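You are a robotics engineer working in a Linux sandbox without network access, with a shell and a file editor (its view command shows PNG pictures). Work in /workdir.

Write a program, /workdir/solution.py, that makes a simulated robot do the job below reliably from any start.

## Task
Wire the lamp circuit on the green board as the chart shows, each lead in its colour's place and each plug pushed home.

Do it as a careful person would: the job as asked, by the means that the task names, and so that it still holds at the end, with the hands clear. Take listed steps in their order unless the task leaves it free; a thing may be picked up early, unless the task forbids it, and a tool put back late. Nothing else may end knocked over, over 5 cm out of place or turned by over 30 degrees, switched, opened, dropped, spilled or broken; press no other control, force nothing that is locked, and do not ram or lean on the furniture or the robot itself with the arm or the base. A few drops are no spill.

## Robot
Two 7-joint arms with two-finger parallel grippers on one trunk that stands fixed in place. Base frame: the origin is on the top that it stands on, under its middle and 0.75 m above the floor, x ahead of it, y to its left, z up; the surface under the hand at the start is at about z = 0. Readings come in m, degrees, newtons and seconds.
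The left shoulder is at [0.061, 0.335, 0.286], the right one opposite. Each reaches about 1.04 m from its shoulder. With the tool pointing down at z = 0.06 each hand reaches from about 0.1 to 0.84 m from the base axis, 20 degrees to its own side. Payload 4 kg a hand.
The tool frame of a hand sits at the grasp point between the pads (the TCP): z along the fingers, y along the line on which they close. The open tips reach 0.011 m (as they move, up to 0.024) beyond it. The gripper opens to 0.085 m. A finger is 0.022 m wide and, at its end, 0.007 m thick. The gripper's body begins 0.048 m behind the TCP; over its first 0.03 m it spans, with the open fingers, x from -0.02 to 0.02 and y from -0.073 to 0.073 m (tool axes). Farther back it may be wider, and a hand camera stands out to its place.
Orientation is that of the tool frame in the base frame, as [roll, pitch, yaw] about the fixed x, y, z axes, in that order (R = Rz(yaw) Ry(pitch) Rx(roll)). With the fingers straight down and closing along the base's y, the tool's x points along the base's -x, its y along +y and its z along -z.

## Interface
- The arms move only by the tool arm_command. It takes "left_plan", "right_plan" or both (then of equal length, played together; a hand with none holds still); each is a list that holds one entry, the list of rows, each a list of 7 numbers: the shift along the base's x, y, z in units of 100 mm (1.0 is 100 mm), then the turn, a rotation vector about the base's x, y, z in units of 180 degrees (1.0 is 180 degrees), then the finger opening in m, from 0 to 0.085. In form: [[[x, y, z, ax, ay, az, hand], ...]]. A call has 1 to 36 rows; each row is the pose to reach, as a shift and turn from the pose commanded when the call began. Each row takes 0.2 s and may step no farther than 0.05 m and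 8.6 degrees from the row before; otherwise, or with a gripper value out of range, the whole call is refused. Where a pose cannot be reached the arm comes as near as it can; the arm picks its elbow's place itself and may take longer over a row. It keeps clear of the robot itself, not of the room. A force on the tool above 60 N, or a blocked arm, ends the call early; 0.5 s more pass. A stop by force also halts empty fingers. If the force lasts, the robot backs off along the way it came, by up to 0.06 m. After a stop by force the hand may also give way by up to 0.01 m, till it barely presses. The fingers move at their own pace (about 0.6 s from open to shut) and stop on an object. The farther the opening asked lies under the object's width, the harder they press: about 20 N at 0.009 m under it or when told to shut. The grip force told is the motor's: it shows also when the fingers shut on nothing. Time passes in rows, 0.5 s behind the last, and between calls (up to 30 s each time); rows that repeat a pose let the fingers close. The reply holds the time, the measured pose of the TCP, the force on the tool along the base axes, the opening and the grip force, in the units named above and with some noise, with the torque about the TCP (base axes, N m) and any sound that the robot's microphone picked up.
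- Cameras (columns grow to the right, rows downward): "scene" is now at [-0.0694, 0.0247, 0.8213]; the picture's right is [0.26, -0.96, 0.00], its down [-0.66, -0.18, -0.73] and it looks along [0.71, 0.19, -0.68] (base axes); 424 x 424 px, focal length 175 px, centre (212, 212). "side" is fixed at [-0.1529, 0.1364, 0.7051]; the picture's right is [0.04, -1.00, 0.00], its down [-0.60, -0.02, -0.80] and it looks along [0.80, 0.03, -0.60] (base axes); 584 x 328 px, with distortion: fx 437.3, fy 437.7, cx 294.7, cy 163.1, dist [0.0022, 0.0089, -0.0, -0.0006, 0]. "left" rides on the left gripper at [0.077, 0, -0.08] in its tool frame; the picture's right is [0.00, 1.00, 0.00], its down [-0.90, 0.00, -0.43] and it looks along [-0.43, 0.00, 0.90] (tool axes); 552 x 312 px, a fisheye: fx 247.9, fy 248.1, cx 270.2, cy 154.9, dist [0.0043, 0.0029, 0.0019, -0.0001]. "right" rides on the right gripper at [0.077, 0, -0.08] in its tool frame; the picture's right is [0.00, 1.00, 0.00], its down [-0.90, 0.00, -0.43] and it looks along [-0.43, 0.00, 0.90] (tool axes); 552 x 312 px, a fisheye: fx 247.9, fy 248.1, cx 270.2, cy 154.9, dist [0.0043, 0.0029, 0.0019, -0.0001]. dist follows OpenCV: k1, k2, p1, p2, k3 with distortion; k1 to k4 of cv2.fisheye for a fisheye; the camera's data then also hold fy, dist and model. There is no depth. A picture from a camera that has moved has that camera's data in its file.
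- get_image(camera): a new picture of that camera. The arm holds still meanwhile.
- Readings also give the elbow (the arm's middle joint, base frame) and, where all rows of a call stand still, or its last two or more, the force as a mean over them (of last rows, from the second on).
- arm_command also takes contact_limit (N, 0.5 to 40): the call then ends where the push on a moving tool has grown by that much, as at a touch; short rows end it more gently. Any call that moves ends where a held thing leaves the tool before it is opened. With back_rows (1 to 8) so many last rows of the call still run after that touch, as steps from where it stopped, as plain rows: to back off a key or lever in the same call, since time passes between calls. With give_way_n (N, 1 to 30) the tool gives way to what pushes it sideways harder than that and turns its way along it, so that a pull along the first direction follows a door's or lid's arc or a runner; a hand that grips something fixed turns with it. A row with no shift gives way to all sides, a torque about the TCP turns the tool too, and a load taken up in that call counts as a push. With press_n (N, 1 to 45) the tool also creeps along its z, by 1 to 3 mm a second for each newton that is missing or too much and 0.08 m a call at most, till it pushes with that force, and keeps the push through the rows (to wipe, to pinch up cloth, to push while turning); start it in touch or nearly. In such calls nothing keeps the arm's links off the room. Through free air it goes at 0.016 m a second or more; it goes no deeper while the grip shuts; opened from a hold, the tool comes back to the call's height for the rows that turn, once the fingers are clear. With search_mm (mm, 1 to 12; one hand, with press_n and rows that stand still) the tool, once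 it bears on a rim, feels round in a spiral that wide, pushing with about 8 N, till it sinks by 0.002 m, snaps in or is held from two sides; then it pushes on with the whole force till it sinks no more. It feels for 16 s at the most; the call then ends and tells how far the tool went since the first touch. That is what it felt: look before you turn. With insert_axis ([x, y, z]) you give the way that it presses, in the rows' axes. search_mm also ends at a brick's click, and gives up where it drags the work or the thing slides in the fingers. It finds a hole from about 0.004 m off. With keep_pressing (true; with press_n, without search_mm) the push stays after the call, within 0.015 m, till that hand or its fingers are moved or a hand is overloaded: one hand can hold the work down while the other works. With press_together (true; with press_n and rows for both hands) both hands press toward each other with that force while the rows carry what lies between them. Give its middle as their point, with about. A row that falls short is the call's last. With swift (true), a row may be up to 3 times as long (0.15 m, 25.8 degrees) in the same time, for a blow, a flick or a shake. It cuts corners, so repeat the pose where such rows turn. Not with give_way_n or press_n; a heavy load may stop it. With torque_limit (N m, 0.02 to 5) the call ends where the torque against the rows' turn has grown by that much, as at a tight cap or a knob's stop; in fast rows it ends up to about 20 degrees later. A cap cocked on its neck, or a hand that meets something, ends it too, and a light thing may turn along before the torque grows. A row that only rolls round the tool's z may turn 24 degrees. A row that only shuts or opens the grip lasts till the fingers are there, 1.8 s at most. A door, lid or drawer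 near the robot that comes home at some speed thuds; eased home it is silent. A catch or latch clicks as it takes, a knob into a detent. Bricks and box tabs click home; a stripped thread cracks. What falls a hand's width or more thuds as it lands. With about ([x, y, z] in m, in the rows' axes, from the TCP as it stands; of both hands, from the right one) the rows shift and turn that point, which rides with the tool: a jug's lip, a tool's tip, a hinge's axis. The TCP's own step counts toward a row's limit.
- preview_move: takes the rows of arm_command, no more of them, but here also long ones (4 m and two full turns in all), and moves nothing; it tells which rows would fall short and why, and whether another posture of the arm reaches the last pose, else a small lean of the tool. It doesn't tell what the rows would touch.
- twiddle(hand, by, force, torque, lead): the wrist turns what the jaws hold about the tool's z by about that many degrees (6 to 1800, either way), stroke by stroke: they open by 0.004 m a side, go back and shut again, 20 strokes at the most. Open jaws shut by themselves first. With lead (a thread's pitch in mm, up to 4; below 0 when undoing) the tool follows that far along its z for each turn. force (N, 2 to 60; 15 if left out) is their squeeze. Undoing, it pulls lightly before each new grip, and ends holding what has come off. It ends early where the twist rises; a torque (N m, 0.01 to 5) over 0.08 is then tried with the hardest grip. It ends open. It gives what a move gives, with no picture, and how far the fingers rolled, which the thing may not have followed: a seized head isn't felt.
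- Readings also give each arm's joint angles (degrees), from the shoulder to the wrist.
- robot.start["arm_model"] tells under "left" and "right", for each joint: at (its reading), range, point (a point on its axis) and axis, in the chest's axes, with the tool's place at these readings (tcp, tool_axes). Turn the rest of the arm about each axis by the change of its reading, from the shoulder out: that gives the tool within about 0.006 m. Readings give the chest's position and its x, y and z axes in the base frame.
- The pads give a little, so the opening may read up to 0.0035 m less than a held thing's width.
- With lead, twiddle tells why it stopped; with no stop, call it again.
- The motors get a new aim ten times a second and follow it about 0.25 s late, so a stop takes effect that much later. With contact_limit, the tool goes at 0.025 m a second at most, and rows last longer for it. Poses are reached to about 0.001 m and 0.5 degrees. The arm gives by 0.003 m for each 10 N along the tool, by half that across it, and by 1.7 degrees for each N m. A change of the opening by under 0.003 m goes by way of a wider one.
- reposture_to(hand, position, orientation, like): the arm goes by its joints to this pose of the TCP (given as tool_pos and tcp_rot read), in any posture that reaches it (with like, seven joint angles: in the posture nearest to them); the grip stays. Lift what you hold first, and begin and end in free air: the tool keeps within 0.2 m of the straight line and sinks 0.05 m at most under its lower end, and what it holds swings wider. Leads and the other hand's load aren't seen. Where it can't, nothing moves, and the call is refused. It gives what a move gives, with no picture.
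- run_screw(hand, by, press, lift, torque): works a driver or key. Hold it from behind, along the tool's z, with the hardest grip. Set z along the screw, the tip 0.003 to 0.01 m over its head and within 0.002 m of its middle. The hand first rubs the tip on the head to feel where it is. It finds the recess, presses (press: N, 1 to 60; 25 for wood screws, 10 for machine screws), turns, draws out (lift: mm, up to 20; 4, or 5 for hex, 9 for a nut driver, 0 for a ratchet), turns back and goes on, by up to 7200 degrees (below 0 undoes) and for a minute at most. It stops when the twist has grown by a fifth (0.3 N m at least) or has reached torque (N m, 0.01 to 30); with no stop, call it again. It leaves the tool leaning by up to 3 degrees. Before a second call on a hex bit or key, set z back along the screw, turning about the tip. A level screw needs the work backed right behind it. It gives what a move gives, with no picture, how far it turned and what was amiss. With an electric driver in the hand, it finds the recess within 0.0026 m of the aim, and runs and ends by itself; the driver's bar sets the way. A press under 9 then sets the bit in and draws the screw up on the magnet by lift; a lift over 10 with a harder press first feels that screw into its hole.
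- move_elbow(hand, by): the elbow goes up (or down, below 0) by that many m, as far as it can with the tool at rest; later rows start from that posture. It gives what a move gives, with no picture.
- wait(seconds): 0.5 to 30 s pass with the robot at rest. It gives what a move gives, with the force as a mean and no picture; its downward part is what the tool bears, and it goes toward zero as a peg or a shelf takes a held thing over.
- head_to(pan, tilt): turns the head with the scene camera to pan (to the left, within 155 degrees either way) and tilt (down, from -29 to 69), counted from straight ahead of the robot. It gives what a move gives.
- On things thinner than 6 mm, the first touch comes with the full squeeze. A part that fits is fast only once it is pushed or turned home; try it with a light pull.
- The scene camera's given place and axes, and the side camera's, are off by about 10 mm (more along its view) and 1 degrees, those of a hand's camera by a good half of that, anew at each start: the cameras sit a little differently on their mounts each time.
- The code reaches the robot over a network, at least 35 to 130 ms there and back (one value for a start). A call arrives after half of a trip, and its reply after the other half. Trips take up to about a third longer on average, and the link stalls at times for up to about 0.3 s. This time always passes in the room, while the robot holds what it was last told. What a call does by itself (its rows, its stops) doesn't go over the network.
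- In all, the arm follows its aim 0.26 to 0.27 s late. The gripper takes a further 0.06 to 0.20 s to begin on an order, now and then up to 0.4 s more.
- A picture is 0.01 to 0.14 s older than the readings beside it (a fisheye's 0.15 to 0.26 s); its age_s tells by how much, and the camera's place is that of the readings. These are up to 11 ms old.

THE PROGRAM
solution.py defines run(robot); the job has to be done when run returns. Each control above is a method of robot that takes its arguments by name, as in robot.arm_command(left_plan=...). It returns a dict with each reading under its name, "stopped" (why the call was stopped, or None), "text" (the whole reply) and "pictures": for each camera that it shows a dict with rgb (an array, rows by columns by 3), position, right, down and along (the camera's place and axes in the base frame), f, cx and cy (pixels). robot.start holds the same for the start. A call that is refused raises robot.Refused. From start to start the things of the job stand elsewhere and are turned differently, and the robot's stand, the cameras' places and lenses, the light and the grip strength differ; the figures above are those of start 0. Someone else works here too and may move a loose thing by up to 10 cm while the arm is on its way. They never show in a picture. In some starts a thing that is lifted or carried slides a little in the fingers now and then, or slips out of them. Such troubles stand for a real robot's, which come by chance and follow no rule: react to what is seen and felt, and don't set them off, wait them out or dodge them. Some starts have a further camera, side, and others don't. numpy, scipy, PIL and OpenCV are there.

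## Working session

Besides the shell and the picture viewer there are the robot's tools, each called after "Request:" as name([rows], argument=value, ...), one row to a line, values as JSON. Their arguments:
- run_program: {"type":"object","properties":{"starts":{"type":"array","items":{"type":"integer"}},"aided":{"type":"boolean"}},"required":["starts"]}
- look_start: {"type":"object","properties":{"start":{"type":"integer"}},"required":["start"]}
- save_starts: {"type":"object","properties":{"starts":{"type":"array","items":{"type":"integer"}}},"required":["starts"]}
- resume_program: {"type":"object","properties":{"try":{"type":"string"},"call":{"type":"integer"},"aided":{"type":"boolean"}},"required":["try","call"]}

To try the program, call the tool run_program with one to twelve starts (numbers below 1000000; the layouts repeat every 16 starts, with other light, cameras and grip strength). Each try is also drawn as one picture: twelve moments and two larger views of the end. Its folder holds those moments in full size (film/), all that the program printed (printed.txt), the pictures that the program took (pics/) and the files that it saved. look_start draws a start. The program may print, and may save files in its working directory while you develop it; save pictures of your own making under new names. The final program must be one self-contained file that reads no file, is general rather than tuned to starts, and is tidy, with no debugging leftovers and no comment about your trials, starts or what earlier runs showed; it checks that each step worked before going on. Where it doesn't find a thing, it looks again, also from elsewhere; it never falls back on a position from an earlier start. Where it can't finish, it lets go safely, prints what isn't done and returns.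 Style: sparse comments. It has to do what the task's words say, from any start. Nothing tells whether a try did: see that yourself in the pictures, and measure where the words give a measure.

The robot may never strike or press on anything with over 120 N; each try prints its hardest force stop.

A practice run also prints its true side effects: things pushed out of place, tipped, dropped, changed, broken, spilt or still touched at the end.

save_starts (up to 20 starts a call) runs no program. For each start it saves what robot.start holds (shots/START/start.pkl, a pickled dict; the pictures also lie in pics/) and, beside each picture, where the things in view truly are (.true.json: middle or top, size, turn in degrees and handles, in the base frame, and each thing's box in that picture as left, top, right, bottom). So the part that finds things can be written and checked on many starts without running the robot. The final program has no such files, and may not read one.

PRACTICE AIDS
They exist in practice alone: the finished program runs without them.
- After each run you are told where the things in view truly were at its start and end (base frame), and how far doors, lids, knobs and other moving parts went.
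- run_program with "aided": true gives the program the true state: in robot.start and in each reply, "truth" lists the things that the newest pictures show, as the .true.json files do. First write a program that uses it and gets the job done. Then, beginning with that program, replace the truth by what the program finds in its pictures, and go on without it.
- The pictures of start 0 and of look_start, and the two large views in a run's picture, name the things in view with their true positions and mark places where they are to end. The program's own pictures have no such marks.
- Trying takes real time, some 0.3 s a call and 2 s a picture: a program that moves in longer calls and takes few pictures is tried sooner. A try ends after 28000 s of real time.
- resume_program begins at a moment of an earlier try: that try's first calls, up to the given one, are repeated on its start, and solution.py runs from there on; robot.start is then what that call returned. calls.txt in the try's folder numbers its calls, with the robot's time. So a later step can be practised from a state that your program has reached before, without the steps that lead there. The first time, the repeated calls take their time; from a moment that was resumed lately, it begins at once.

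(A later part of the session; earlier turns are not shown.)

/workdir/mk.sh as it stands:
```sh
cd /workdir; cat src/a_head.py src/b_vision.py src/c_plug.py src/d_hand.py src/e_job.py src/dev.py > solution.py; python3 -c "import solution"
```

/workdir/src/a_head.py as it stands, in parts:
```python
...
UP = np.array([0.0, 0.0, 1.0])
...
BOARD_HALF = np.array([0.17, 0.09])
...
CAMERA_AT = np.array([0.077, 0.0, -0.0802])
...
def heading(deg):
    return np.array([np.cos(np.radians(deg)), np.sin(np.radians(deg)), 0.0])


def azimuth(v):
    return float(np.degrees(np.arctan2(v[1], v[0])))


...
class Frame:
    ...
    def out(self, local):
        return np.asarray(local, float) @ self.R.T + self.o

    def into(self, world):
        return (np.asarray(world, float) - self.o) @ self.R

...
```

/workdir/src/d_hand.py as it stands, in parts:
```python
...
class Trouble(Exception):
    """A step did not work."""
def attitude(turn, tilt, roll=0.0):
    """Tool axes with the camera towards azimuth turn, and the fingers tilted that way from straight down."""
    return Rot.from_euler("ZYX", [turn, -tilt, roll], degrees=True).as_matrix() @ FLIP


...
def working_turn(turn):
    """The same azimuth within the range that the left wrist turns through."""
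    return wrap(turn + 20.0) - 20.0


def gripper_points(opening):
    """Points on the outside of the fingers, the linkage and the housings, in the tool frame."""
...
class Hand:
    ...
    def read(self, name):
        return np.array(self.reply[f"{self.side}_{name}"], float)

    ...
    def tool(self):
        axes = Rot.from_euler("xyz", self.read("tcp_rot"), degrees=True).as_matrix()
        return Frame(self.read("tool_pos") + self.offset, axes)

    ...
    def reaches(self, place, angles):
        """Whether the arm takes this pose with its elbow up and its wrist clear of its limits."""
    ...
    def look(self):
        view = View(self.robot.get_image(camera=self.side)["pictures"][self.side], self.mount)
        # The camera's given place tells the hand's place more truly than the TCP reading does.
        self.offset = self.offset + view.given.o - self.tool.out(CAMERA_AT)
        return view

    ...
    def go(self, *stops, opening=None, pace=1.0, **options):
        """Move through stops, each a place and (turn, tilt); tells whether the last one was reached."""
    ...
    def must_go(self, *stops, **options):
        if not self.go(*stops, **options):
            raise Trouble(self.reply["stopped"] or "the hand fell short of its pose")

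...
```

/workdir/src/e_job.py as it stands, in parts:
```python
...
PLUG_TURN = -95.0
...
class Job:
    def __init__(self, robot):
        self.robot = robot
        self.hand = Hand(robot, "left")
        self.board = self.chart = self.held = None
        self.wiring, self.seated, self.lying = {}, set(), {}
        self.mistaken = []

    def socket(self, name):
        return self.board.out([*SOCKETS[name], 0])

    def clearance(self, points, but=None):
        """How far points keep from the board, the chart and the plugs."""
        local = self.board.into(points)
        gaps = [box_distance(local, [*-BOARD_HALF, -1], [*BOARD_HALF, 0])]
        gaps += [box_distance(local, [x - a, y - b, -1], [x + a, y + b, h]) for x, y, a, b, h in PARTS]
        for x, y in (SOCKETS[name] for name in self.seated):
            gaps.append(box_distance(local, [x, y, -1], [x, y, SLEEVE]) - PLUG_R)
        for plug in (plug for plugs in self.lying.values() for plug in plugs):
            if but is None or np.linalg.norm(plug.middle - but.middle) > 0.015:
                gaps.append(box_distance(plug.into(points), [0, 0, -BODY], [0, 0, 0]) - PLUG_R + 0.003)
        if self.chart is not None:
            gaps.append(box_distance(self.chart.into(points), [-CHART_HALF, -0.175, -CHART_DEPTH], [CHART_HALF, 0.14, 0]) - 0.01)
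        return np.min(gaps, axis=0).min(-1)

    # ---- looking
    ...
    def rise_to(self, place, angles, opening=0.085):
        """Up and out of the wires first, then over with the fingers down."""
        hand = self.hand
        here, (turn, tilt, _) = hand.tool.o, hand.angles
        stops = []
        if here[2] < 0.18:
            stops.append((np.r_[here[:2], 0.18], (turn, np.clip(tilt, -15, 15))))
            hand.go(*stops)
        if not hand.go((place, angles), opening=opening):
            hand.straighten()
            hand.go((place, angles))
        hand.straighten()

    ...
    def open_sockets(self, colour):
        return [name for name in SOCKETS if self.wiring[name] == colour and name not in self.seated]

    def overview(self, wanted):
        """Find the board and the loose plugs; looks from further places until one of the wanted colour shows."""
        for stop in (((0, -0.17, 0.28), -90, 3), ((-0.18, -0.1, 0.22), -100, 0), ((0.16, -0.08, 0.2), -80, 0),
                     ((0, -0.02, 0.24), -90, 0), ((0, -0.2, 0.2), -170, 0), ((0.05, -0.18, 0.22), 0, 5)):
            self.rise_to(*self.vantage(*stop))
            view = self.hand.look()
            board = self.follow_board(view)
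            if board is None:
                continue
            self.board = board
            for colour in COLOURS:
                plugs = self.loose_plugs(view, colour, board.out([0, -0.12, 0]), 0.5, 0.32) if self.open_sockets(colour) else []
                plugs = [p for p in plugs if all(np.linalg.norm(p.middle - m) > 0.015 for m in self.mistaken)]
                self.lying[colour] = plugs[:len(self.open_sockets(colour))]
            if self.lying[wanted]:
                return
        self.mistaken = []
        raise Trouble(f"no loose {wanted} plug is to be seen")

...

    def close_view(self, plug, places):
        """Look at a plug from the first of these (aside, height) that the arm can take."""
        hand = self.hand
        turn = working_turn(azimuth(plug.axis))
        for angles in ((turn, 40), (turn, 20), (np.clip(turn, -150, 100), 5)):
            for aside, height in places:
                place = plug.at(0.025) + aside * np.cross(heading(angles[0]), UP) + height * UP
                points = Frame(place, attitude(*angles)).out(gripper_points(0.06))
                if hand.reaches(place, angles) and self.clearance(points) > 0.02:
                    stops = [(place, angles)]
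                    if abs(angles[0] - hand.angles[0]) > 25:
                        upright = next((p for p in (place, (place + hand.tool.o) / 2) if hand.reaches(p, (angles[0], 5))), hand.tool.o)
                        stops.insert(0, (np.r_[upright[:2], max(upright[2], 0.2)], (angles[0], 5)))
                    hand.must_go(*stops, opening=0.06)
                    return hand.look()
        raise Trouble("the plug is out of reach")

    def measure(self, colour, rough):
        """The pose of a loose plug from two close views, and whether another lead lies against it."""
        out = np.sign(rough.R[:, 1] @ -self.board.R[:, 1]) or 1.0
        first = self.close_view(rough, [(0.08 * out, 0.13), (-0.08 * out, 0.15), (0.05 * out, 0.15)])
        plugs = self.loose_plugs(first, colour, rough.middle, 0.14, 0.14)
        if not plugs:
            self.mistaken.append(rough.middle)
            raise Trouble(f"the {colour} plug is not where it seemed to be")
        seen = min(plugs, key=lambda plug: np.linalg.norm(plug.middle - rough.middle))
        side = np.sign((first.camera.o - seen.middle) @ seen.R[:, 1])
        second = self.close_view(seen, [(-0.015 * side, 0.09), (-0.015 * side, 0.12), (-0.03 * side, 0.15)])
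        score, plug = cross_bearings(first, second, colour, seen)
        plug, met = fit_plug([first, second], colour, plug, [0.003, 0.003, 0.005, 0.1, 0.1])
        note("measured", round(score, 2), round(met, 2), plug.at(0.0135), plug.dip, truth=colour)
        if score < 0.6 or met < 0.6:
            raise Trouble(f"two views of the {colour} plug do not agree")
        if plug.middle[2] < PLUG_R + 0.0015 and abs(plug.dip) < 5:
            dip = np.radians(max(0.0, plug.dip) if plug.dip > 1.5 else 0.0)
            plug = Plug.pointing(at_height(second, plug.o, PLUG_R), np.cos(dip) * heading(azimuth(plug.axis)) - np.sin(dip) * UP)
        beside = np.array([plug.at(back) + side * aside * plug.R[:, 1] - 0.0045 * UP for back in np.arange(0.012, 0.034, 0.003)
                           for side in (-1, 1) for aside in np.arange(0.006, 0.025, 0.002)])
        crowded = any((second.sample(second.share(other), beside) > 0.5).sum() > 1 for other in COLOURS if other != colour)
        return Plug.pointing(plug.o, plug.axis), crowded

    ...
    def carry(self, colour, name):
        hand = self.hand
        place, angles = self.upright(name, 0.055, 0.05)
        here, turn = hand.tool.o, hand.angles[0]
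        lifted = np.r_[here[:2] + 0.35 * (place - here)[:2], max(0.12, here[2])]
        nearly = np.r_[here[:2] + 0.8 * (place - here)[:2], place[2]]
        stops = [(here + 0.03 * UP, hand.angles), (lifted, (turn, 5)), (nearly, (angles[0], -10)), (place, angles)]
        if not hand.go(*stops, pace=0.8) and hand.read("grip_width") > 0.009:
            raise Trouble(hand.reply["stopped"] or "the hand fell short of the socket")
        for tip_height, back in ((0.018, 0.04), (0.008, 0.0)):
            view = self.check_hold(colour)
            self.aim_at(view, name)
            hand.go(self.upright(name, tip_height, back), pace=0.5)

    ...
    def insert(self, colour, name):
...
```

View /workdir/v.png

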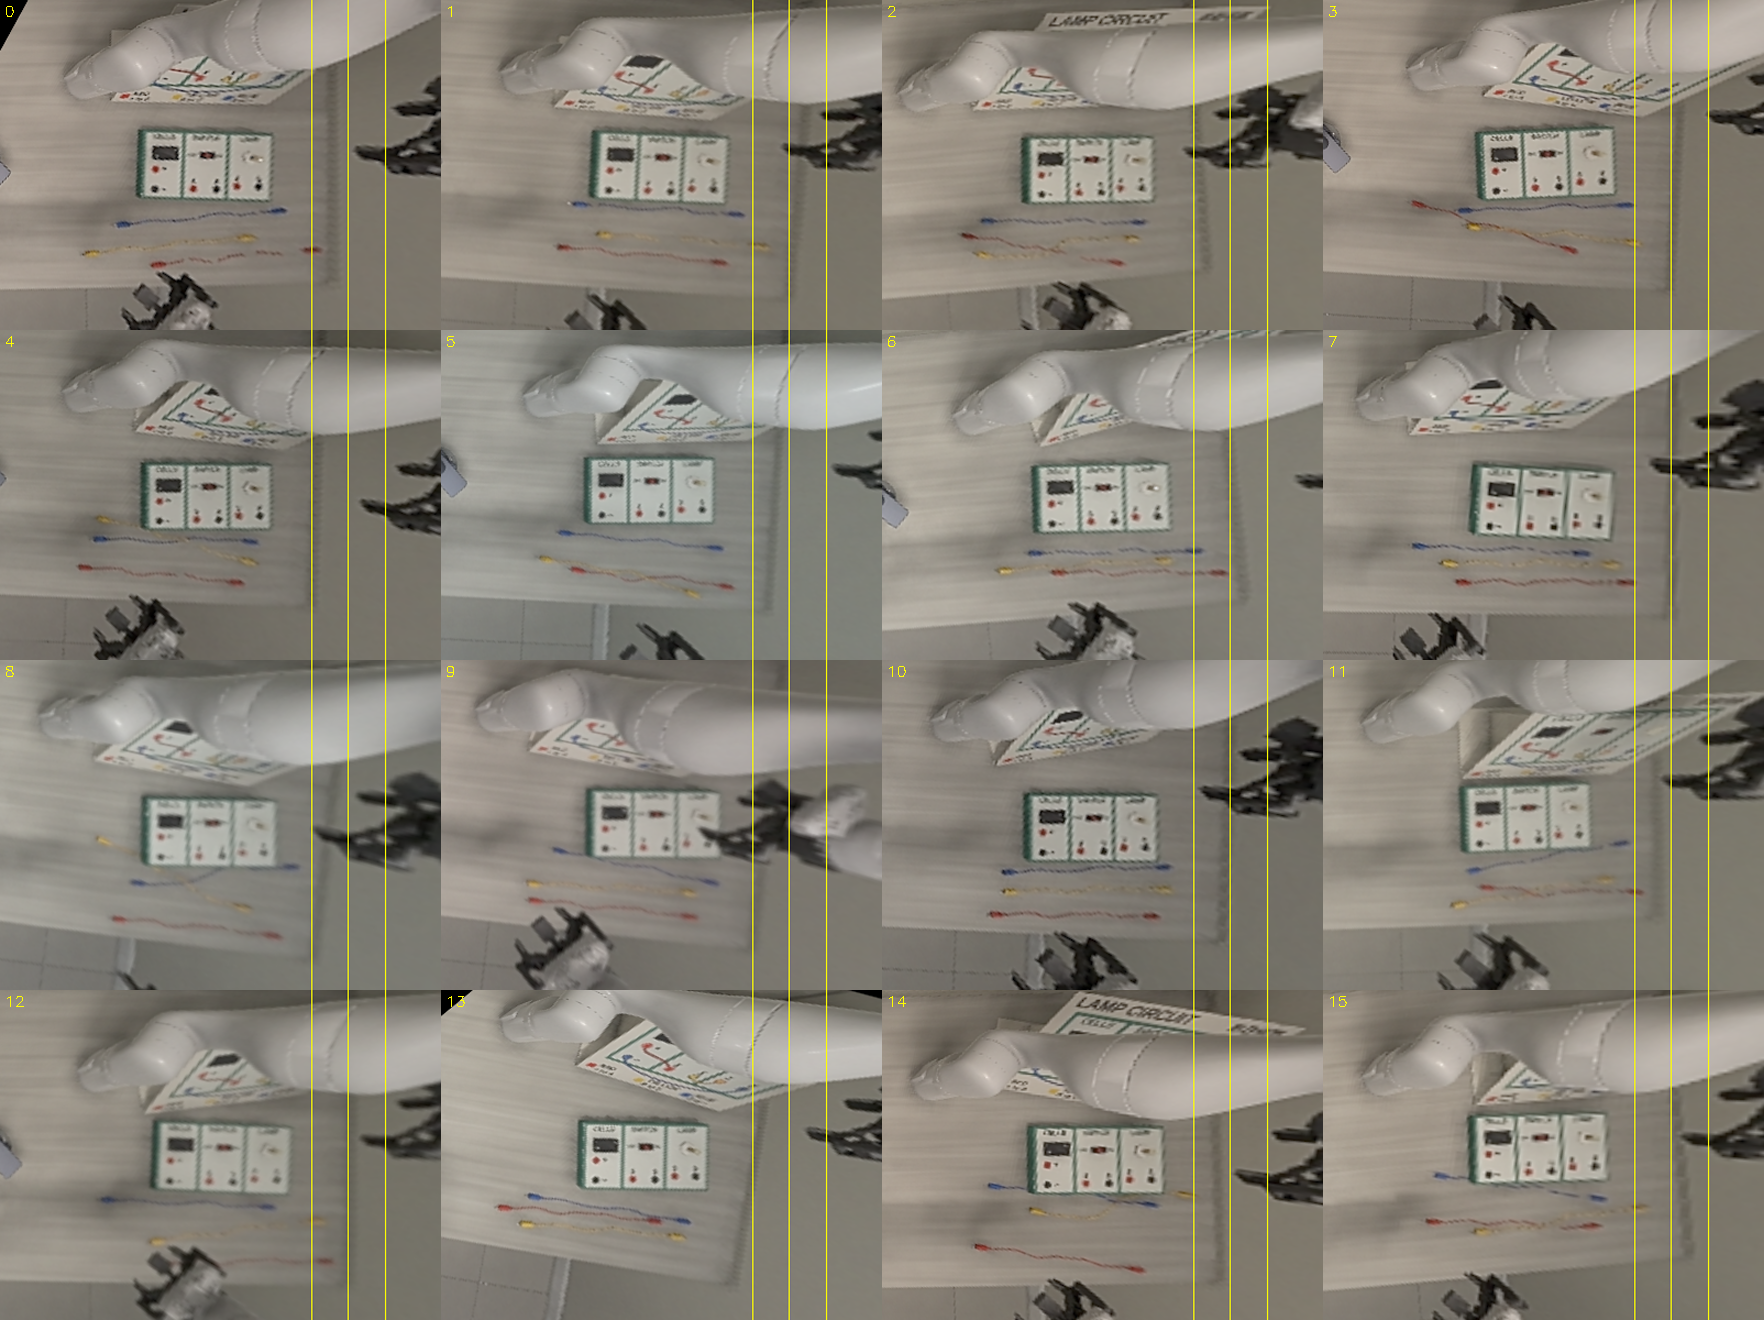

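```bash
cd /workdir; python3 - <<'E'
s=open('src/e_job.py').read()
a=s.index('    def close_view'); b=s.index('    def measure')
s=s[:a]+'''    def close_view(self, plug, eyes):
        """Look at a plug, ahead of the fingers, from the first of these (aside, height) that the arm can take."""
        hand = self.hand
        turn = working_turn(azimuth(plug.axis))
        for angles in ((turn, 28), (turn, 14), (np.clip(turn, -150, 100), 5), (PLUG_TURN, 5)):
            for aside, height in eyes:
                eye = plug.middle + aside * plug.R[:, 1] + height * (UP - np.tan(np.radians(angles[1] - 19)) * heading(angles[0]))
                place = eye - attitude(*angles) @ CAMERA_AT
                points = Frame(place, attitude(*angles)).out(gripper_points(0.04))
                if hand.reaches(place, angles) and self.clearance(points) > 0.015:
                    stops = [(place, angles)]
                    if abs(angles[0] - hand.angles[0]) > 25:
                        upright = next((p for p in (place, (place + hand.tool.o) / 2) if hand.reaches(p, (angles[0], 5))), hand.tool.o)
                        stops.insert(0, self.within_room(np.r_[upright[:2], max(upright[2], 0.2)], (angles[0], 5)))
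                    hand.must_go(*stops, opening=0.04)
                    return hand.look()
        raise Trouble("the plug is out of reach")

'''+s[b:]
s=s.replace("[(0.08 * out, 0.13), (-0.08 * out, 0.15), (0.05 * out, 0.15)]","[(0.07 * out, 0.21), (-0.07 * out, 0.23), (0.05 * out, 0.25)]")
s=s.replace("[(-0.015 * side, 0.09), (-0.015 * side, 0.12), (-0.03 * side, 0.15)]","[(-0.02 * side, 0.18), (-0.02 * side, 0.21), (-0.03 * side, 0.25)]")
s=s.replace("        self.mistaken = []\n\n    def socket","        self.mistaken = []\n        self.room = BOARD_HALF[0] + 0.1\n\n    def socket")
s=s.replace('''        return np.min(gaps, axis=0).min(-1)
''','''        return np.min(gaps + [self.room - local[..., 0]], axis=0).min(-1)

    def within_room(self, place, angles):
        """The pose, drawn back to where the table is known to be free: a wall may stand beyond the lamp's end."""
        farthest = self.board.into(Frame(place, attitude(*angles)).out(gripper_points(0.04)))[:, 0].max()
        return place - max(0.0, farthest + 0.02 - self.room) * self.board.R[:, 0], angles
''')
s=s.replace('''        stops = []
        if here[2] < 0.18:
            stops.append((np.r_[here[:2], 0.18], (turn, np.clip(tilt, -15, 15))))
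            hand.go(*stops)
''','''        if here[2] < 0.18:
            hand.go(self.within_room(np.r_[here[:2], 0.18], (turn, np.clip(tilt, -15, 15))))
''')
s=s.replace('''                self.lying[colour] = plugs[:len(self.open_sockets(colour))]
''','''                self.lying[colour] = plugs[:len(self.open_sockets(colour))]
                self.room = max([self.room] + [board.into(plug.middle)[0] + 0.065 for plug in self.lying[colour]])
''')
s=s.replace("(lifted, (turn, 5)), (nearly, (angles[0], -10))","self.within_room(lifted, (turn, 5)), (nearly, (angles[0], -10))")
open('src/e_job.py','w').write(s)
E
sh mk.sh
```

```text
(no output)
```

Request:
run_program(starts=[0], aided=true)

```text
start 0: the program ran to its end; ended at 506 s after 263 calls; force stops 0; side effects: none; picture: runs/008_start0/film.png
truly, at the start (base frame, m): red lead middle [0.683, 0.279, 0.003]; red plug middle [0.545, 0.118, 0.006], turned -76.0 degrees; red plug middle [0.822, 0.439, 0.006], turned -79.0 degrees; yellow lead middle [0.533, 0.177, 0.003]; yellow plug middle [0.396, 0.016, 0.006], turned -100.0 degrees; yellow plug middle [0.67, 0.339, 0.006], turned -106.0 degrees; blue lead middle [0.541, 0.29, 0.003]; blue plug middle [0.402, 0.13, 0.006], turned -126.0 degrees; blue plug middle [0.68, 0.45, 0.006], turned -64.0 degrees; slide switch middle [0.412, 0.403, 0.044], slid to 0.0 (shut 0.0, open 0.014); wiring chart middle [0.237, 0.558, 0.133], turned 43.0 degrees; circuit board middle [0.44, 0.39, 0.033], turned 42.0 degrees
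truly, at the end (base frame, m): red lead middle [0.377, 0.336, 0.08]; red plug middle [0.348, 0.29, 0.045], turned -139.0 degrees; red plug middle [0.455, 0.323, 0.045], turned 85.0 degrees; yellow lead middle [0.488, 0.451, 0.068]; yellow plug middle [0.499, 0.363, 0.046], turned -92.0 degrees; yellow plug middle [0.531, 0.406, 0.046], turned 129.0 degrees; blue lead middle [0.518, 0.324, 0.045]; blue plug middle [0.384, 0.252, 0.049], turned -95.0 degrees; blue plug middle [0.67, 0.446, 0.006], turned 146.0 degrees; slide switch middle [0.412, 0.403, 0.044], slid to 0.0 (shut 0.0, open 0.014); circuit board middle [0.44, 0.39, 0.033], turned 42.0 degrees
truly, parts that move: slide switch slides from 0 (shut) to 14 (open) mm: 0 at the start, 0 to 0 on the way, 0 at the end
Trying again: the blue plug does not sit right in the fingers.
Trying again: the blue plug does not sit right in the fingers.
Trying again: the blue plug does not sit right in the fingers.
Trying again: the blue plug does not sit right in the fingers.
Not done: no plug is home in -, D.
```

```bash
cd /workdir; grep -v '^   #' runs/008_start0/notes.txt | cut -c1-220
```

```text
survey [0.4401 0.3907 0.032 ] 42.3541 [ 0.0027 -0.0005  0.0012 -0.0069 -0.0085  0.0103] 0.9184 [(array([-0.01, -0.01,  0.  ]), np.float64(0.95)), (array([0.02, 0.07, 0.  ]), np.float64(0.91)), (array([-0.07, -0.06,  0.  
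chart [0.2413 0.5533 0.1449] {'-': 'blue', 'A': 'red', 'B': 'yellow', 'C': 'yellow', 'D': 'blue'} 
chart [0.2421 0.5545 0.1457] {'-': 'blue', 'A': 'red', 'B': 'yellow', 'C': 'yellow', 'D': 'blue', '+': 'red'} 
board [0.4406 0.3909 0.032 ] 42.3236 0.966 
  seen red 1.0 [-0.107 -0.272 -0.026] -172 
  seen red 0.94 [ 0.318 -0.22  -0.026] 8 
  seen yellow 0.98 [ 0.137 -0.192 -0.026] 8 
  seen yellow 0.95 [-0.289 -0.247 -0.026] -172 
  seen blue 0.99 [-0.205 -0.166 -0.026] -172 
  seen blue 0.96 [ 0.219 -0.118 -0.026] 3 
== take yellow [-0.289 -0.247 -0.026] to B 
  seen yellow 1.0 [-0.288 -0.246 -0.026] -177 
measured 1.0 0.98 [0.3959 0.0165 0.008 ] 0.1444 [([0.396, 0.016, 0.006], 90), ([0.67, 0.339, 0.006], 90)]
grasp (0.0, array([0.4083, 0.0311, 0.0265]), (-130.3874012489595, 49.85559569749209), 0.03) False 
again [ 0.0211 -0.1198 -0.0103] 0.9545 
hold 0.95 0.77 [-0.01 -0.18  0.25] [0.3954 0.016  0.0381] 0.1388 [([0.395, 0.015, 0.036], 90), ([0.668, 0.337, 0.006], 90)]
hold 0.98 0.68 [-0.    0.1   0.14] [0.4945 0.3137 0.1143] 88.7087 [([0.495, 0.314, 0.113], 1), ([0.715, 0.369, 0.006], 90)]
board [0.4398 0.3913 0.032 ] 42.2887 0.9582 
aim 0.83 -0.29 
hold 0.98 0.66 [-0.   -0.02  0.13] [0.4954 0.3242 0.0775] 88.8765 [([0.496, 0.325, 0.076], 1), ([0.715, 0.369, 0.006], 90)]
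board [0.4397 0.3916 0.032 ] 42.3094 0.8483 
aim 0.11 -0.62 
hold 1.0 0.73 [-0.   -0.16 -0.1 ] [0.4995 0.363  0.068 ] 88.9354 [([0.5, 0.363, 0.067], 1), ([0.716, 0.369, 0.006], 90)]
board [0.4398 0.3918 0.032 ] 42.2933 0.8158 
aim -0.08 -0.84 
poke (0, 0) [ 0.36 -0.38 -3.27] [ 0.53 -1.47  2.65] [([0.5, 0.363, 0.067], 1), ([0.716, 0.369, 0.006], 90)]
pressed [-0.6  0.6  0.4] snap 
front [ 0.7122 -0.1161  0.6691] 
stands B 0.0035 snap [([0.499, 0.363, 0.045], 1), ([0.732, 0.363, 0.006], 90)]
board [0.4407 0.3908 0.032 ] 42.3339 0.9506 
  seen red 1.0 [-0.107 -0.272 -0.026] -172 
  seen red 0.94 [ 0.318 -0.22  -0.026] 8 
  seen yellow 0.99 [ 0.197 -0.216 -0.026] -82 
  seen blue 0.99 [-0.206 -0.166 -0.026] -172 
  seen blue 0.97 [ 0.221 -0.117 -0.026] 8 
== take yellow [ 0.197 -0.216 -0.026] to C 
  seen yellow 1.0 [ 0.196 -0.215 -0.026] -82 
measured 1.0 0.99 [0.7319 0.3632 0.0074] -1.6315 [([0.499, 0.363, 0.045], 1), ([0.732, 0.363, 0.006], 90)]
grasp (0.0, array([0.7175, 0.3754, 0.0249]), (-40.6822113262121, 50.0), 0.03) False 
again [ 0.136   0.3417 -0.0053] 1.0 
hold 0.89 0.8 [-0.   -0.01 -0.19] [0.7312 0.3633 0.0359] -0.0049 [([0.499, 0.363, 0.045], 1), ([0.732, 0.363, 0.036], 90)]
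hold 0.93 0.55 [-0.   -0.19 -0.21] [0.5275 0.3575 0.1147] 89.1271 [([0.499, 0.363, 0.045], 1), ([0.528, 0.356, 0.114], 1)]
board [0.4398 0.3915 0.032 ] 42.328 0.8901 
aim 0.94 -0.66 
hold 0.97 0.61 [-0.    0.02  0.11] [0.5279 0.3668 0.0769] 88.565 [([0.499, 0.363, 0.045], 1), ([0.529, 0.366, 0.076], 1)]
board [0.4394 0.3914 0.032 ] 42.3033 0.8353 
aim 0.37 -0.48 
hold 0.8 0.59 [-0.   -0.04 -0.14] [0.5295 0.4065 0.0672] 88.9253 [([0.499, 0.363, 0.045], 1), ([0.53, 0.405, 0.066], 1)]
board [0.4395 0.3914 0.032 ] 42.306 0.8391 
aim -0.05 -0.47 
poke (0, 0) [ 0.17  0.78 -2.33] [-0.28  0.69  2.91] [([0.499, 0.363, 0.045], 1), ([0.53, 0.405, 0.066], 1)]
pressed [1.1 1.3 1.7] snap 
front [0.5517 0.6005 0.8068] 
stands C 0.0015 snap [([0.498, 0.364, 0.046], 3), ([0.531, 0.406, 0.046], 1)]
board [0.4406 0.3908 0.032 ] 42.3461 0.9352 
  seen red 1.0 [-0.107 -0.272 -0.026] -172 
  seen red 0.94 [ 0.318 -0.22  -0.026] 8 
  seen blue 0.99 [-0.206 -0.166 -0.026] -172 
  seen blue 0.97 [ 0.22  -0.117 -0.026] 8 
== take red [ 0.318 -0.22  -0.026] to A 
  seen red 1.0 [ 0.314 -0.22  -0.026] 8 
measured 1.0 0.99 [0.8211 0.439  0.0076] 1.5274 [([0.545, 0.118, 0.006], 90), ([0.822, 0.439, 0.006], 90)]
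grasp (0.0, array([0.8092, 0.425 , 0.0258]), (49.315078765405815, 48.47259627128697), 0.03) False 
again [ 0.064   0.0467 -0.0012] 0.9773 
hold 0.89 0.68 [-0.    0.15  0.09] [0.8217 0.4397 0.0377] 1.6242 [([0.547, 0.12, 0.006], 90), ([0.822, 0.44, 0.037], 90)]
hold 1.0 0.68 [-0.   -0.32 -0.15] [0.4513 0.2717 0.1159] 88.8055 [([0.524, 0.073, 0.006], 90), ([0.452, 0.271, 0.115], 2)]
board [0.44   0.3911 0.032 ] 42.2977 0.892 
aim 0.69 -0.29 
hold 0.97 0.66 [-0.   -0.27  0.1 ] [0.4496 0.2826 0.0775] 88.661 [([0.524, 0.073, 0.006], 90), ([0.45, 0.282, 0.077], 2)]
board [0.44   0.3914 0.032 ] 42.2532 0.7253 
aim 0.08 -0.53 
hold 1.0 0.95 [-0.    0.09 -0.06] [0.453  0.3227 0.067 ] 88.3507 [([0.524, 0.073, 0.007], 90), ([0.454, 0.322, 0.066], 2)]
board [0.4396 0.3913 0.032 ] 42.296 0.7267 
aim 0.38 -0.49 
poke (0, 0) [ 0.36  0.71 -3.24] [2.02 0.12 1.7 ] [([0.524, 0.073, 0.007], 90), ([0.454, 0.322, 0.066], 2)]
pressed [0.9 0.4 0.7] snap 
front [0.8862 0.6778 0.727 ] 
stands A 0.0015 snap [([0.528, 0.075, 0.006], 90), ([0.455, 0.323, 0.045], 1)]
board [0.4407 0.3905 0.032 ] 42.3774 0.9599 
  seen red 1.0 [-0.148 -0.292 -0.026] -107 
  seen blue 0.99 [-0.207 -0.166 -0.026] -172 
  seen blue 0.98 [ 0.219 -0.118 -0.026] 3 
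== take red [-0.148 -0.292 -0.026] to + 
  seen red 1.0 [-0.149 -0.29  -0.026] -112 
measured 1.0 0.99 [0.5274 0.0763 0.0084] -1.4252 [([0.528, 0.075, 0.006], 90), ([0.455, 0.323, 0.045], 1)]
grasp (0.0, array([0.5196, 0.0943, 0.0264]), (-66.36652399936426, 51.42522249418451), 0.03) False 
again [-0.0116  0.0789 -0.0111] 0.9773 
hold 0.96 0.95 [-0.01 -0.03  0.16] [0.5282 0.0765 0.0379] -1.4289 [([0.529, 0.076, 0.036], 90), ([0.455, 0.323, 0.045], 1)]
hold 0.95 0.61 [-0.01 -0.1  -0.07] [0.345  0.2417 0.1153] 89.3047 [([0.345, 0.242, 0.114], 1), ([0.455, 0.323, 0.045], 1)]
board [0.4402 0.3912 0.032 ] 42.2928 0.8086 
aim 0.72 -0.85 
hold 0.92 0.59 [-0.    0.21  0.03] [0.3437 0.2512 0.0773] 89.0991 [([0.344, 0.252, 0.076], 1), ([0.455, 0.323, 0.045], 1)]
board [0.4402 0.3913 0.032 ] 42.2832 0.6944 
aim 0.03 -0.91 
hold 0.97 0.84 [-0.   -0.28  0.01] [0.348  0.2916 0.0669] 89.706 [([0.349, 0.292, 0.066], 1), ([0.455, 0.323, 0.045], 1)]
board [0.4401 0.3915 0.032 ] 42.2658 0.6698 
aim 0.2 -1.15 
poke (0, 0) [-0.17 -1.14 -2.81] [ 0.48 -2.34  2.21] [([0.349, 0.292, 0.066], 1), ([0.455, 0.323, 0.045], 1)]
pressed [ 0.4 -0.9  0.1] snap 
front [-0.0073 -0.954   0.9676] 
stands + 0.0085 snap [([0.349, 0.29, 0.045], 1), ([0.455, 0.323, 0.045], 1)]
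board [0.441  0.3907 0.032 ] 42.3142 0.9352 
  seen blue 0.99 [-0.206 -0.166 -0.026] -172 
  seen blue 0.98 [ 0.22  -0.117 -0.026] 8 
== take blue [-0.206 -0.166 -0.026] to - 
  seen blue 1.0 [-0.205 -0.166 -0.026] -177 
measured 1.0 0.9 [0.402  0.131  0.0067] -2.0319 [([0.402, 0.13, 0.006], 90), ([0.68, 0.45, 0.006], 90)]
grasp (0.0, array([0.4147, 0.145 , 0.0249]), (-131.75509698673943, 50.0), 0.03) False 
again [-0.2529 -0.0992 -0.0039] 0.9773 
hold 0.97 0.91 [-0.01 -0.27  0.03] [0.4002 0.1314 0.0366] -0.0042 [([0.401, 0.131, 0.037], 90), ([0.678, 0.448, 0.006], 90)]
hold 1.0 0.57 [ 0.    0.23 -0.62] [0.3796 0.2038 0.1155] 89.8058 [([0.38, 0.203, 0.114], 1), ([0.632, 0.412, 0.006], 90)]
board [0.4399 0.3912 0.032 ] 42.2891 0.7531 
aim 1.21 -0.37 
hold 0.96 0.39 [-0.    0.24 -0.22] [0.3786 0.2129 0.0781] 89.4639 [([0.379, 0.212, 0.076], 1), ([0.639, 0.416, 0.006], 90)]
!! Trying again: the blue plug does not sit right in the fingers.
board [0.4407 0.3907 0.032 ] 42.3876 0.9228 
  seen blue 0.98 [-0.209 -0.166 -0.026] -172 
  seen blue 0.98 [ 0.204 -0.106 -0.026] -2 
== take blue [-0.209 -0.166 -0.026] to - 
  seen blue 1.0 [-0.208 -0.166 -0.026] -167 
measured 0.99 0.93 [0.4012 0.1295 0.0099] 9.8542 [([0.401, 0.129, 0.009], 76), ([0.66, 0.449, 0.006], 90)]
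grasp (0.0, array([0.4114, 0.1414, 0.0314]), (-130.85861912476986, 40.14578694605284), 0.03) False 
again [-0.2076  0.4167  0.0236] 0.9091 
hold 1.0 0.77 [-0.    0.02  0.38] [0.3999 0.1295 0.0408] 9.8495 [([0.4, 0.129, 0.04], 76), ([0.66, 0.449, 0.006], 90)]
hold 0.98 0.5 [ 0.    0.19 -0.5 ] [0.38   0.203  0.1152] 89.3193 [([0.38, 0.202, 0.113], 3), ([0.627, 0.422, 0.006], 90)]
board [0.4403 0.3918 0.032 ] 42.2661 0.7623 
aim 0.74 -1.21 
hold 0.95 0.45 [-0.    0.39 -0.25] [0.3792 0.2117 0.0773] 88.1787 [([0.38, 0.211, 0.075], 3), ([0.632, 0.425, 0.006], 90)]
board [0.4401 0.3922 0.032 ] 42.3446 0.6358 
aim 0.12 -1.54 
hold 1.0 0.61 [0.   0.1  0.26] [0.3845 0.2513 0.067 ] 88.8708 [([0.385, 0.251, 0.065], 3), ([0.651, 0.439, 0.006], 90)]
board [0.4401 0.3917 0.032 ] 42.2825 0.6235 
aim 0.06 -1.02 
poke (0, 0) [-0.82 -0.63  0.13] [-0.3 -0.2  1. ] [([0.385, 0.251, 0.065], 3), ([0.651, 0.439, 0.006], 90)]
poke (0, 0) [-0.65 -0.3   0.36] [ 0.3 -2.   0.3] [([0.385, 0.251, 0.065], 3), ([0.651, 0.439, 0.006], 90)]
hold 1.0 0.61 [-0.    0.19 -0.14] [0.3839 0.2535 0.0637] 88.1016 [([0.385, 0.253, 0.062], 4), ([0.657, 0.442, 0.006], 90)]
poke (1, 0) [-1.32 -1.3  -2.74] [-0.6  0.6 -1.2] [([0.385, 0.253, 0.062], 4), ([0.657, 0.442, 0.006], 90)]
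pressed [-2.3  0.   0.5]  
front [-1.012  -1.1637  5.5343] 
stands - 0.0045  [([0.384, 0.252, 0.049], 1), ([0.663, 0.445, 0.006], 90)]
board [0.4406 0.3909 0.032 ] 42.3455 0.9012 
  seen blue 0.98 [ 0.203 -0.11  -0.026] 8 
  seen blue 0.92 [-0.139 -0.06   0.006] -52 
  seen blue 0.65 [-0.008 -0.079 -0.026] 158 
== take blue [ 0.203 -0.11  -0.026] to D 
  seen blue 1.0 [ 0.2   -0.109 -0.026] 8 
measured 1.0 0.98 [0.6626 0.4447 0.0066] -2.1293 [([0.384, 0.252, 0.049], 1), ([0.663, 0.445, 0.006], 90)]
grasp (2.3, array([0.6539, 0.428 , 0.0249]), (68.5028160852188, 50.0), 0.023) False 
again [-0.3879  0.7754  0.007 ] 1.0 
hold 0.88 0.66 [0.   0.64 2.46] [0.6614 0.4483 0.037 ] 0.0692 [([0.384, 0.252, 0.049], 1), ([0.662, 0.449, 0.037], 91)]
hold 0.96 0.43 [ 0.   -0.62 -0.44] [0.571  0.3952 0.1148] 89.3857 [([0.384, 0.252, 0.049], 1), ([0.572, 0.394, 0.113], 1)]
!! Trying again: the blue plug does not sit right in the fingers.
board [0.4407 0.3909 0.032 ] 42.3493 0.8827 
  seen blue 0.97 [ 0.206 -0.106 -0.026] 23 
  seen blue 0.93 [-0.138 -0.06   0.006] -52 
  seen blue 0.65 [-0.015 -0.081 -0.026] 153 
== take blue [ 0.206 -0.106 -0.026] to D 
  seen blue 1.0 [ 0.202 -0.107 -0.026] 23 
measured 1.0 0.97 [0.6621 0.4476 0.0068] 2.048 [([0.384, 0.252, 0.049], 0), ([0.663, 0.448, 0.006], 90)]
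grasp (np.float64(1.3745426797911537), array([0.6549, 0.4306, 0.0261]), (70.33408229862812, 47.95204329287946), 0.023) False 
again [-0.3136  0.4519 -0.0098] 1.0 
hold 0.94 0.59 [ 0.   -0.03 -0.23] [0.661 0.448 0.037] 2.0921 [([0.384, 0.252, 0.049], 0), ([0.661, 0.448, 0.037], 90)]
hold 0.89 0.5 [ 0.   -0.33 -0.19] [0.5698 0.3956 0.1143] 88.2957 [([0.384, 0.252, 0.049], 0), ([0.571, 0.395, 0.113], 4)]
board [0.4394 0.3915 0.032 ] 42.3736 0.8491 
aim 1.38 -0.49 
hold 0.91 0.43 [-0.    0.06 -0.29] [0.569  0.4044 0.0779] 87.8089 [([0.384, 0.252, 0.049], 0), ([0.57, 0.404, 0.076], 3)]
!! Trying again: the blue plug does not sit right in the fingers.
board [0.4404 0.3909 0.032 ] 42.3736 0.8858 
  seen blue 0.97 [ 0.209 -0.111 -0.026] 18 
  seen blue 0.92 [-0.139 -0.059  0.006] -57 
  seen blue 0.62 [-0.019 -0.08  -0.026] 158 
== take blue [ 0.209 -0.111 -0.026] to D 
  seen blue 1.0 [ 0.205 -0.112 -0.026] 18 
measured 1.0 0.97 [0.6681 0.4465 0.0072] -1.4083 [([0.384, 0.252, 0.049], 0), ([0.668, 0.447, 0.006], 90)]
grasp (0.3, array([0.6595, 0.4297, 0.0249]), (62.307346187484086, 50.0), 0.023) False 
again [-0.451  -0.0038 -0.0066] 0.9773 
hold 0.89 0.52 [-0.    0.25  5.05] [0.6703 0.451  0.0353] 0.0001 [([0.384, 0.252, 0.049], 0), ([0.669, 0.447, 0.036], 90)]
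hold 0.98 0.55 [ 0.   -0.69 -4.99] [0.5699 0.3957 0.1194] 88.9703 [([0.384, 0.252, 0.049], 0), ([0.57, 0.394, 0.118], 1)]
board [0.4397 0.3915 0.032 ] 42.373 0.8545 
aim 0.75 -0.51 
hold 0.97 0.41 [-0.    0.89 -0.24] [0.5691 0.4054 0.0771] 89.8977 [([0.384, 0.252, 0.049], 0), ([0.57, 0.404, 0.076], 1)]
!! Trying again: the blue plug does not sit right in the fingers.
!! Not done: no plug is home in -, D.
```

View /workdir/runs/008_start0/film.png

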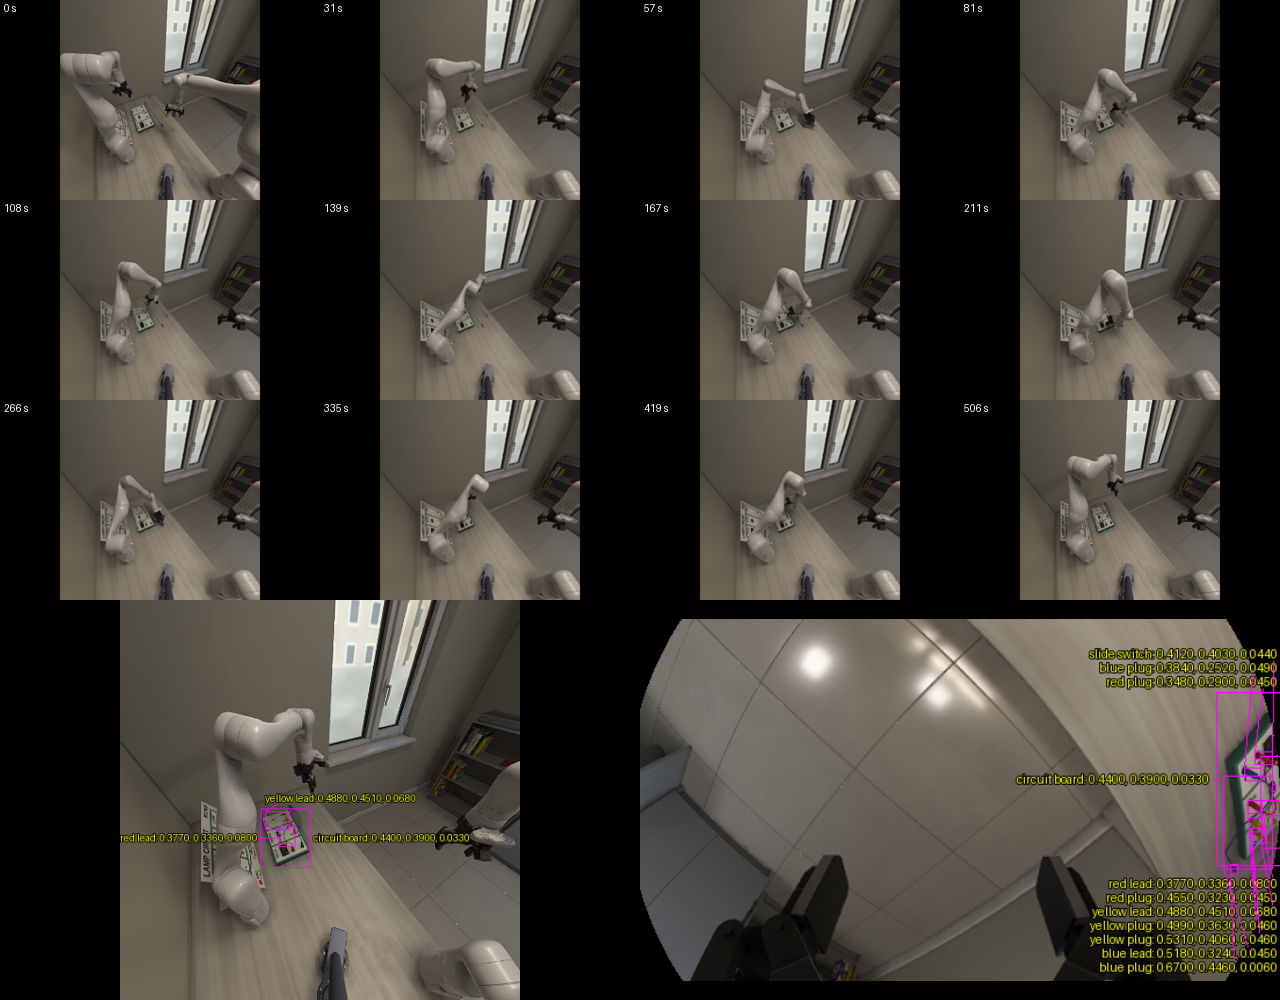

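```bash
cd /workdir; awk '/== take blue/{n++} n==2' runs/008_start0/notes.txt | cut -c1-260; grep -n -B3 'stands' runs/008_start0/notes.txt | grep pic; grep -B1 '^hold' runs/008_start0/notes.txt | grep -A1 pic | paste - - - | cut -c1-60 | tail -22
```

```text
== take blue [-0.209 -0.166 -0.026] to - 
   #152 282.2 arm_ l  [0.4938, 0.1311, 0.1099] [-130   28    0] F [0.04, -0.12, 0.22] w 0.0407 0.0 q [ -6  48 -27  85  -6  63 118]  
   #153 pic left 50
  seen blue 1.0 [-0.208 -0.166 -0.026] -167 
   #154 284.5 arm_ l  [0.4172, 0.1859, 0.0782] [-125   28    0] F [-0.08, 0.12, -0.1] w 0.0407 0.0 q [-15  43 -27 106  -9  48 124]  
   #155 pic left 51
measured 0.99 0.93 [0.4012 0.1295 0.0099] 9.8542 [([0.401, 0.129, 0.009], 76), ([0.66, 0.449, 0.006], 90)]
grasp (0.0, array([0.4114, 0.1414, 0.0314]), (-130.85861912476986, 40.14578694605284), 0.03) False 
   #156 286.9 arm_ l  [0.4124, 0.1417, 0.081] [-131   40    0] F [-0.17, -0.04, 0.19] w 0.0303 0.1 q [-15  51 -32  98 -11  57 128]  
   #157 288.7 arm_ l  [0.4123, 0.141, 0.0487] [-131   40    0] F [0.09, 0.12, -0.28] w 0.0303 0.1 q [-15  56 -31  98 -10  54 129]  
   #158 pic left 52
again [-0.2076  0.4167  0.0236] 0.9091 
   #159 291.0 arm_ l  [0.4119, 0.1418, 0.031] [-131   40    0] F [0.11, 0.15, -0.34] w 0.0303 0.1 q [-14  57 -30  98 -11  53 131]  
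   #160 292.7 arm_ l  [0.4122, 0.1414, 0.0312] [-131   40    0] F [0.06, -0.04, 0.13] w 0.0125 20.1 q [-14  57 -30  98 -11  53 131]  
   #161 294.5 arm_ l  [0.4111, 0.1416, 0.0621] [-131   40    0] F [-0.05, 0.18, 0.31] w 0.0125 20.1 q [-15  54 -31  98 -11  56 130]  
   #162 pic left 53
hold 1.0 0.77 [-0.    0.02  0.38] [0.3999 0.1295 0.0408] 9.8495 [([0.4, 0.129, 0.04], 76), ([0.66, 0.449, 0.006], 90)]
   #163 300.0 arm_ l  [0.3788, 0.1835, 0.1338] [-95 -40   0] F [0.0, -0.8, 0.1] w 0.0125 19.6 q [ 52  38   6 103  27  70  32]  
   #164 301.1 arm_ l  [0.3787, 0.1838, 0.1338] [-95 -40   0] F [0.32, 0.26, -0.22] w 0.0125 19.7 q [ 52  38   6 103  27  70  32]  
   #165 pic left 54
hold 0.98 0.5 [ 0.    0.19 -0.5 ] [0.38   0.203  0.1152] 89.3193 [([0.38, 0.202, 0.113], 3), ([0.627, 0.422, 0.006], 90)]
board [0.4403 0.3918 0.032 ] 42.2661 0.7623 
aim 0.74 -1.21 
   #166 303.1 arm_ l  [0.3779, 0.1924, 0.0959] [-95 -40   0] F [0.08, 0.09, -0.25] w 0.0125 19.7 q [ 52  42   6 106  28  64  29]  
   #167 pic left 55
hold 0.95 0.45 [-0.    0.39 -0.25] [0.3792 0.2117 0.0773] 88.1787 [([0.38, 0.211, 0.075], 3), ([0.632, 0.425, 0.006], 90)]
board [0.4401 0.3922 0.032 ] 42.3446 0.6358 
aim 0.12 -1.54 
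   #168 305.4 arm_ l  [0.3837, 0.2324, 0.0857] [-95 -40   0] F [-0.48, 0.05, -0.15] w 0.0125 19.8 q [ 49  41   8 111  31  58  29]  
   #169 pic left 56
hold 1.0 0.61 [0.   0.1  0.26] [0.3845 0.2513 0.067 ] 88.8708 [([0.385, 0.251, 0.065], 3), ([0.651, 0.439, 0.006], 90)]
board [0.4401 0.3917 0.032 ] 42.2825 0.6235 
aim 0.06 -1.02 
   #170 307.0 arm_ l  [0.3835, 0.2331, 0.0815] [-95 -40   0] F [-0.03, -0.06, 0.33] w 0.0125 19.8 q [ 49  42   8 111  31  58  29]  
   #171 308.9 arm_ l {'contact_limit': 3.5} [0.3822, 0.2328, 0.0783] [-95 -40   0] F [-0.3, -0.2, 1.0] w 0.0125 19.5 q [ 49  42   8 111  31  57  29] stopped in row 7 (left hand): the force on the tool changed by as much as was asked; the c 
poke (0, 0) [-0.82 -0.63  0.13] [-0.3 -0.2  1. ] [([0.385, 0.251, 0.065], 3), ([0.651, 0.439, 0.006], 90)]
   #172 310.1 arm_ l {'contact_limit': 3.5} [0.3823, 0.2333, 0.0786] [-95 -39   0] F [0.3, -2.0, 0.3] w 0.0125 19.6 q [ 49  42   8 111  31  57  29] stopped in row 3 (left hand): the force on the tool changed by as much as was asked; the c 
poke (0, 0) [-0.65 -0.3   0.36] [ 0.3 -2.   0.3] [([0.385, 0.251, 0.065], 3), ([0.651, 0.439, 0.006], 90)]
   #173 311.5 arm_ l  [0.3833, 0.2342, 0.0823] [-95 -40   0] F [-0.1, -0.22, 0.08] w 0.0125 20.1 q [ 49  42   8 111  31  58  29]  
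   #174 pic left 57
hold 1.0 0.61 [-0.    0.19 -0.14] [0.3839 0.2535 0.0637] 88.1016 [([0.385, 0.253, 0.062], 4), ([0.657, 0.442, 0.006], 90)]
   #175 313.1 arm_ l  [0.3842, 0.2316, 0.0806] [-95 -40   0] F [0.28, -0.14, -0.39] w 0.0125 19.8 q [ 49  42   7 110  31  58  29]  
   #176 315.1 arm_ l {'contact_limit': 3.5} [0.3822, 0.2316, 0.0753] [-95 -40   0] F [-0.6, 0.6, -1.2] w 0.0125 20.0 q [ 49  43   7 111  31  57  28] stopped in row 7 (left hand): the force on the tool changed by as much as was asked; the c 
poke (1, 0) [-1.32 -1.3  -2.74] [-0.6  0.6 -1.2] [([0.385, 0.253, 0.062], 4), ([0.657, 0.442, 0.006], 90)]
   #177 318.1 arm_ l {'contact_limit': 15.0} [0.3828, 0.2318, 0.0696] [-95 -40  -1] F [-2.3, 0.0, 0.5] w 0.0125 19.7 q [ 49  44   7 110  31  57  28] stopped in row 12 (left hand): the force on the tool changed by as much as was asked; the  
pressed [-2.3  0.   0.5]  
front [-1.012  -1.1637  5.5343] 
   #178 319.7 arm_ l  [0.3841, 0.2311, 0.0697] [-95 -40  -1] F [-0.79, 0.15, 0.25] w 0.0281 0.0 q [ 49  44   7 110  31  57  28]  
   #179 321.7 arm_ l  [0.3805, 0.1915, 0.0815] [-95 -40  -1] F [-0.2, 0.21, 0.39] w 0.0281 0.0 q [ 51  44   5 105  28  63  28]  
   #180 pic left 58
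stands - 0.0045  [([0.384, 0.252, 0.049], 1), ([0.663, 0.445, 0.006], 90)]
   #181 323.4 arm_ l  [0.3774, 0.1584, 0.1203] [-95 -40  -1] F [0.25, -0.35, 0.25] w 0.0281 0.0 q [53 41  4 99 26 71 30]  
   #182 325.6 arm_ l  [0.3769, 0.1589, 0.18] [-95 -15   0] F [-0.25, -0.17, -0.1] w 0.0281 0.0 q [ 38  22  -2 108  15  60  47]  
   #183 328.5 arm_ l  [0.5555, 0.2655, 0.312] [-48   3   0] F [0.15, 0.16, 0.09] w 0.0854 0.1 q [11 25  9 74 -6 80 45]  
   #184 pic left 59
board [0.4406 0.3909 0.032 ] 42.3455 0.9012 
  seen blue 0.98 [ 0.203 -0.11  -0.026] 8 
  seen blue 0.92 [-0.139 -0.06   0.006] -52 
  seen blue 0.65 [-0.008 -0.079 -0.026] 158 
67-   #39 pic left 14
120-   #67 pic left 23
172-   #95 pic left 32
223-   #123 pic left 41
319-   #180 pic left 58
   #87 pic left 30	hold 0.97 0.66 [-0.   -0.27  0.1 ] [0.449
   #89 pic left 31	hold 1.0 0.95 [-0.    0.09 -0.06] [0.453 
   #110 pic left 37	hold 0.96 0.95 [-0.01 -0.03  0.16] [0.52
   #113 pic left 38	hold 0.95 0.61 [-0.01 -0.1  -0.07] [0.34
   #115 pic left 39	hold 0.92 0.59 [-0.    0.21  0.03] [0.34
   #117 pic left 40	hold 0.97 0.84 [-0.   -0.28  0.01] [0.34
   #138 pic left 46	hold 0.97 0.91 [-0.01 -0.27  0.03] [0.40
   #141 pic left 47	hold 1.0 0.57 [ 0.    0.23 -0.62] [0.379
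   #143 pic left 48	hold 0.96 0.39 [-0.    0.24 -0.22] [0.37
   #162 pic left 53	hold 1.0 0.77 [-0.    0.02  0.38] [0.399
   #165 pic left 54	hold 0.98 0.5 [ 0.    0.19 -0.5 ] [0.38 
   #167 pic left 55	hold 0.95 0.45 [-0.    0.39 -0.25] [0.37
   #169 pic left 56	hold 1.0 0.61 [0.   0.1  0.26] [0.3845 0
   #174 pic left 57	hold 1.0 0.61 [-0.    0.19 -0.14] [0.383
   #195 pic left 63	hold 0.88 0.66 [0.   0.64 2.46] [0.6614 
   #199 pic left 64	hold 0.96 0.43 [ 0.   -0.62 -0.44] [0.57
   #220 pic left 69	hold 0.94 0.59 [ 0.   -0.03 -0.23] [0.66
   #224 pic left 70	hold 0.89 0.5 [ 0.   -0.33 -0.19] [0.569
   #226 pic left 71	hold 0.91 0.43 [-0.    0.06 -0.29] [0.56
   #248 pic left 76	hold 0.89 0.52 [-0.    0.25  5.05] [0.67
   #252 pic left 77	hold 0.98 0.55 [ 0.   -0.69 -4.99] [0.56
   #254 pic left 78	hold 0.97 0.41 [-0.    0.89 -0.24] [0.56
```

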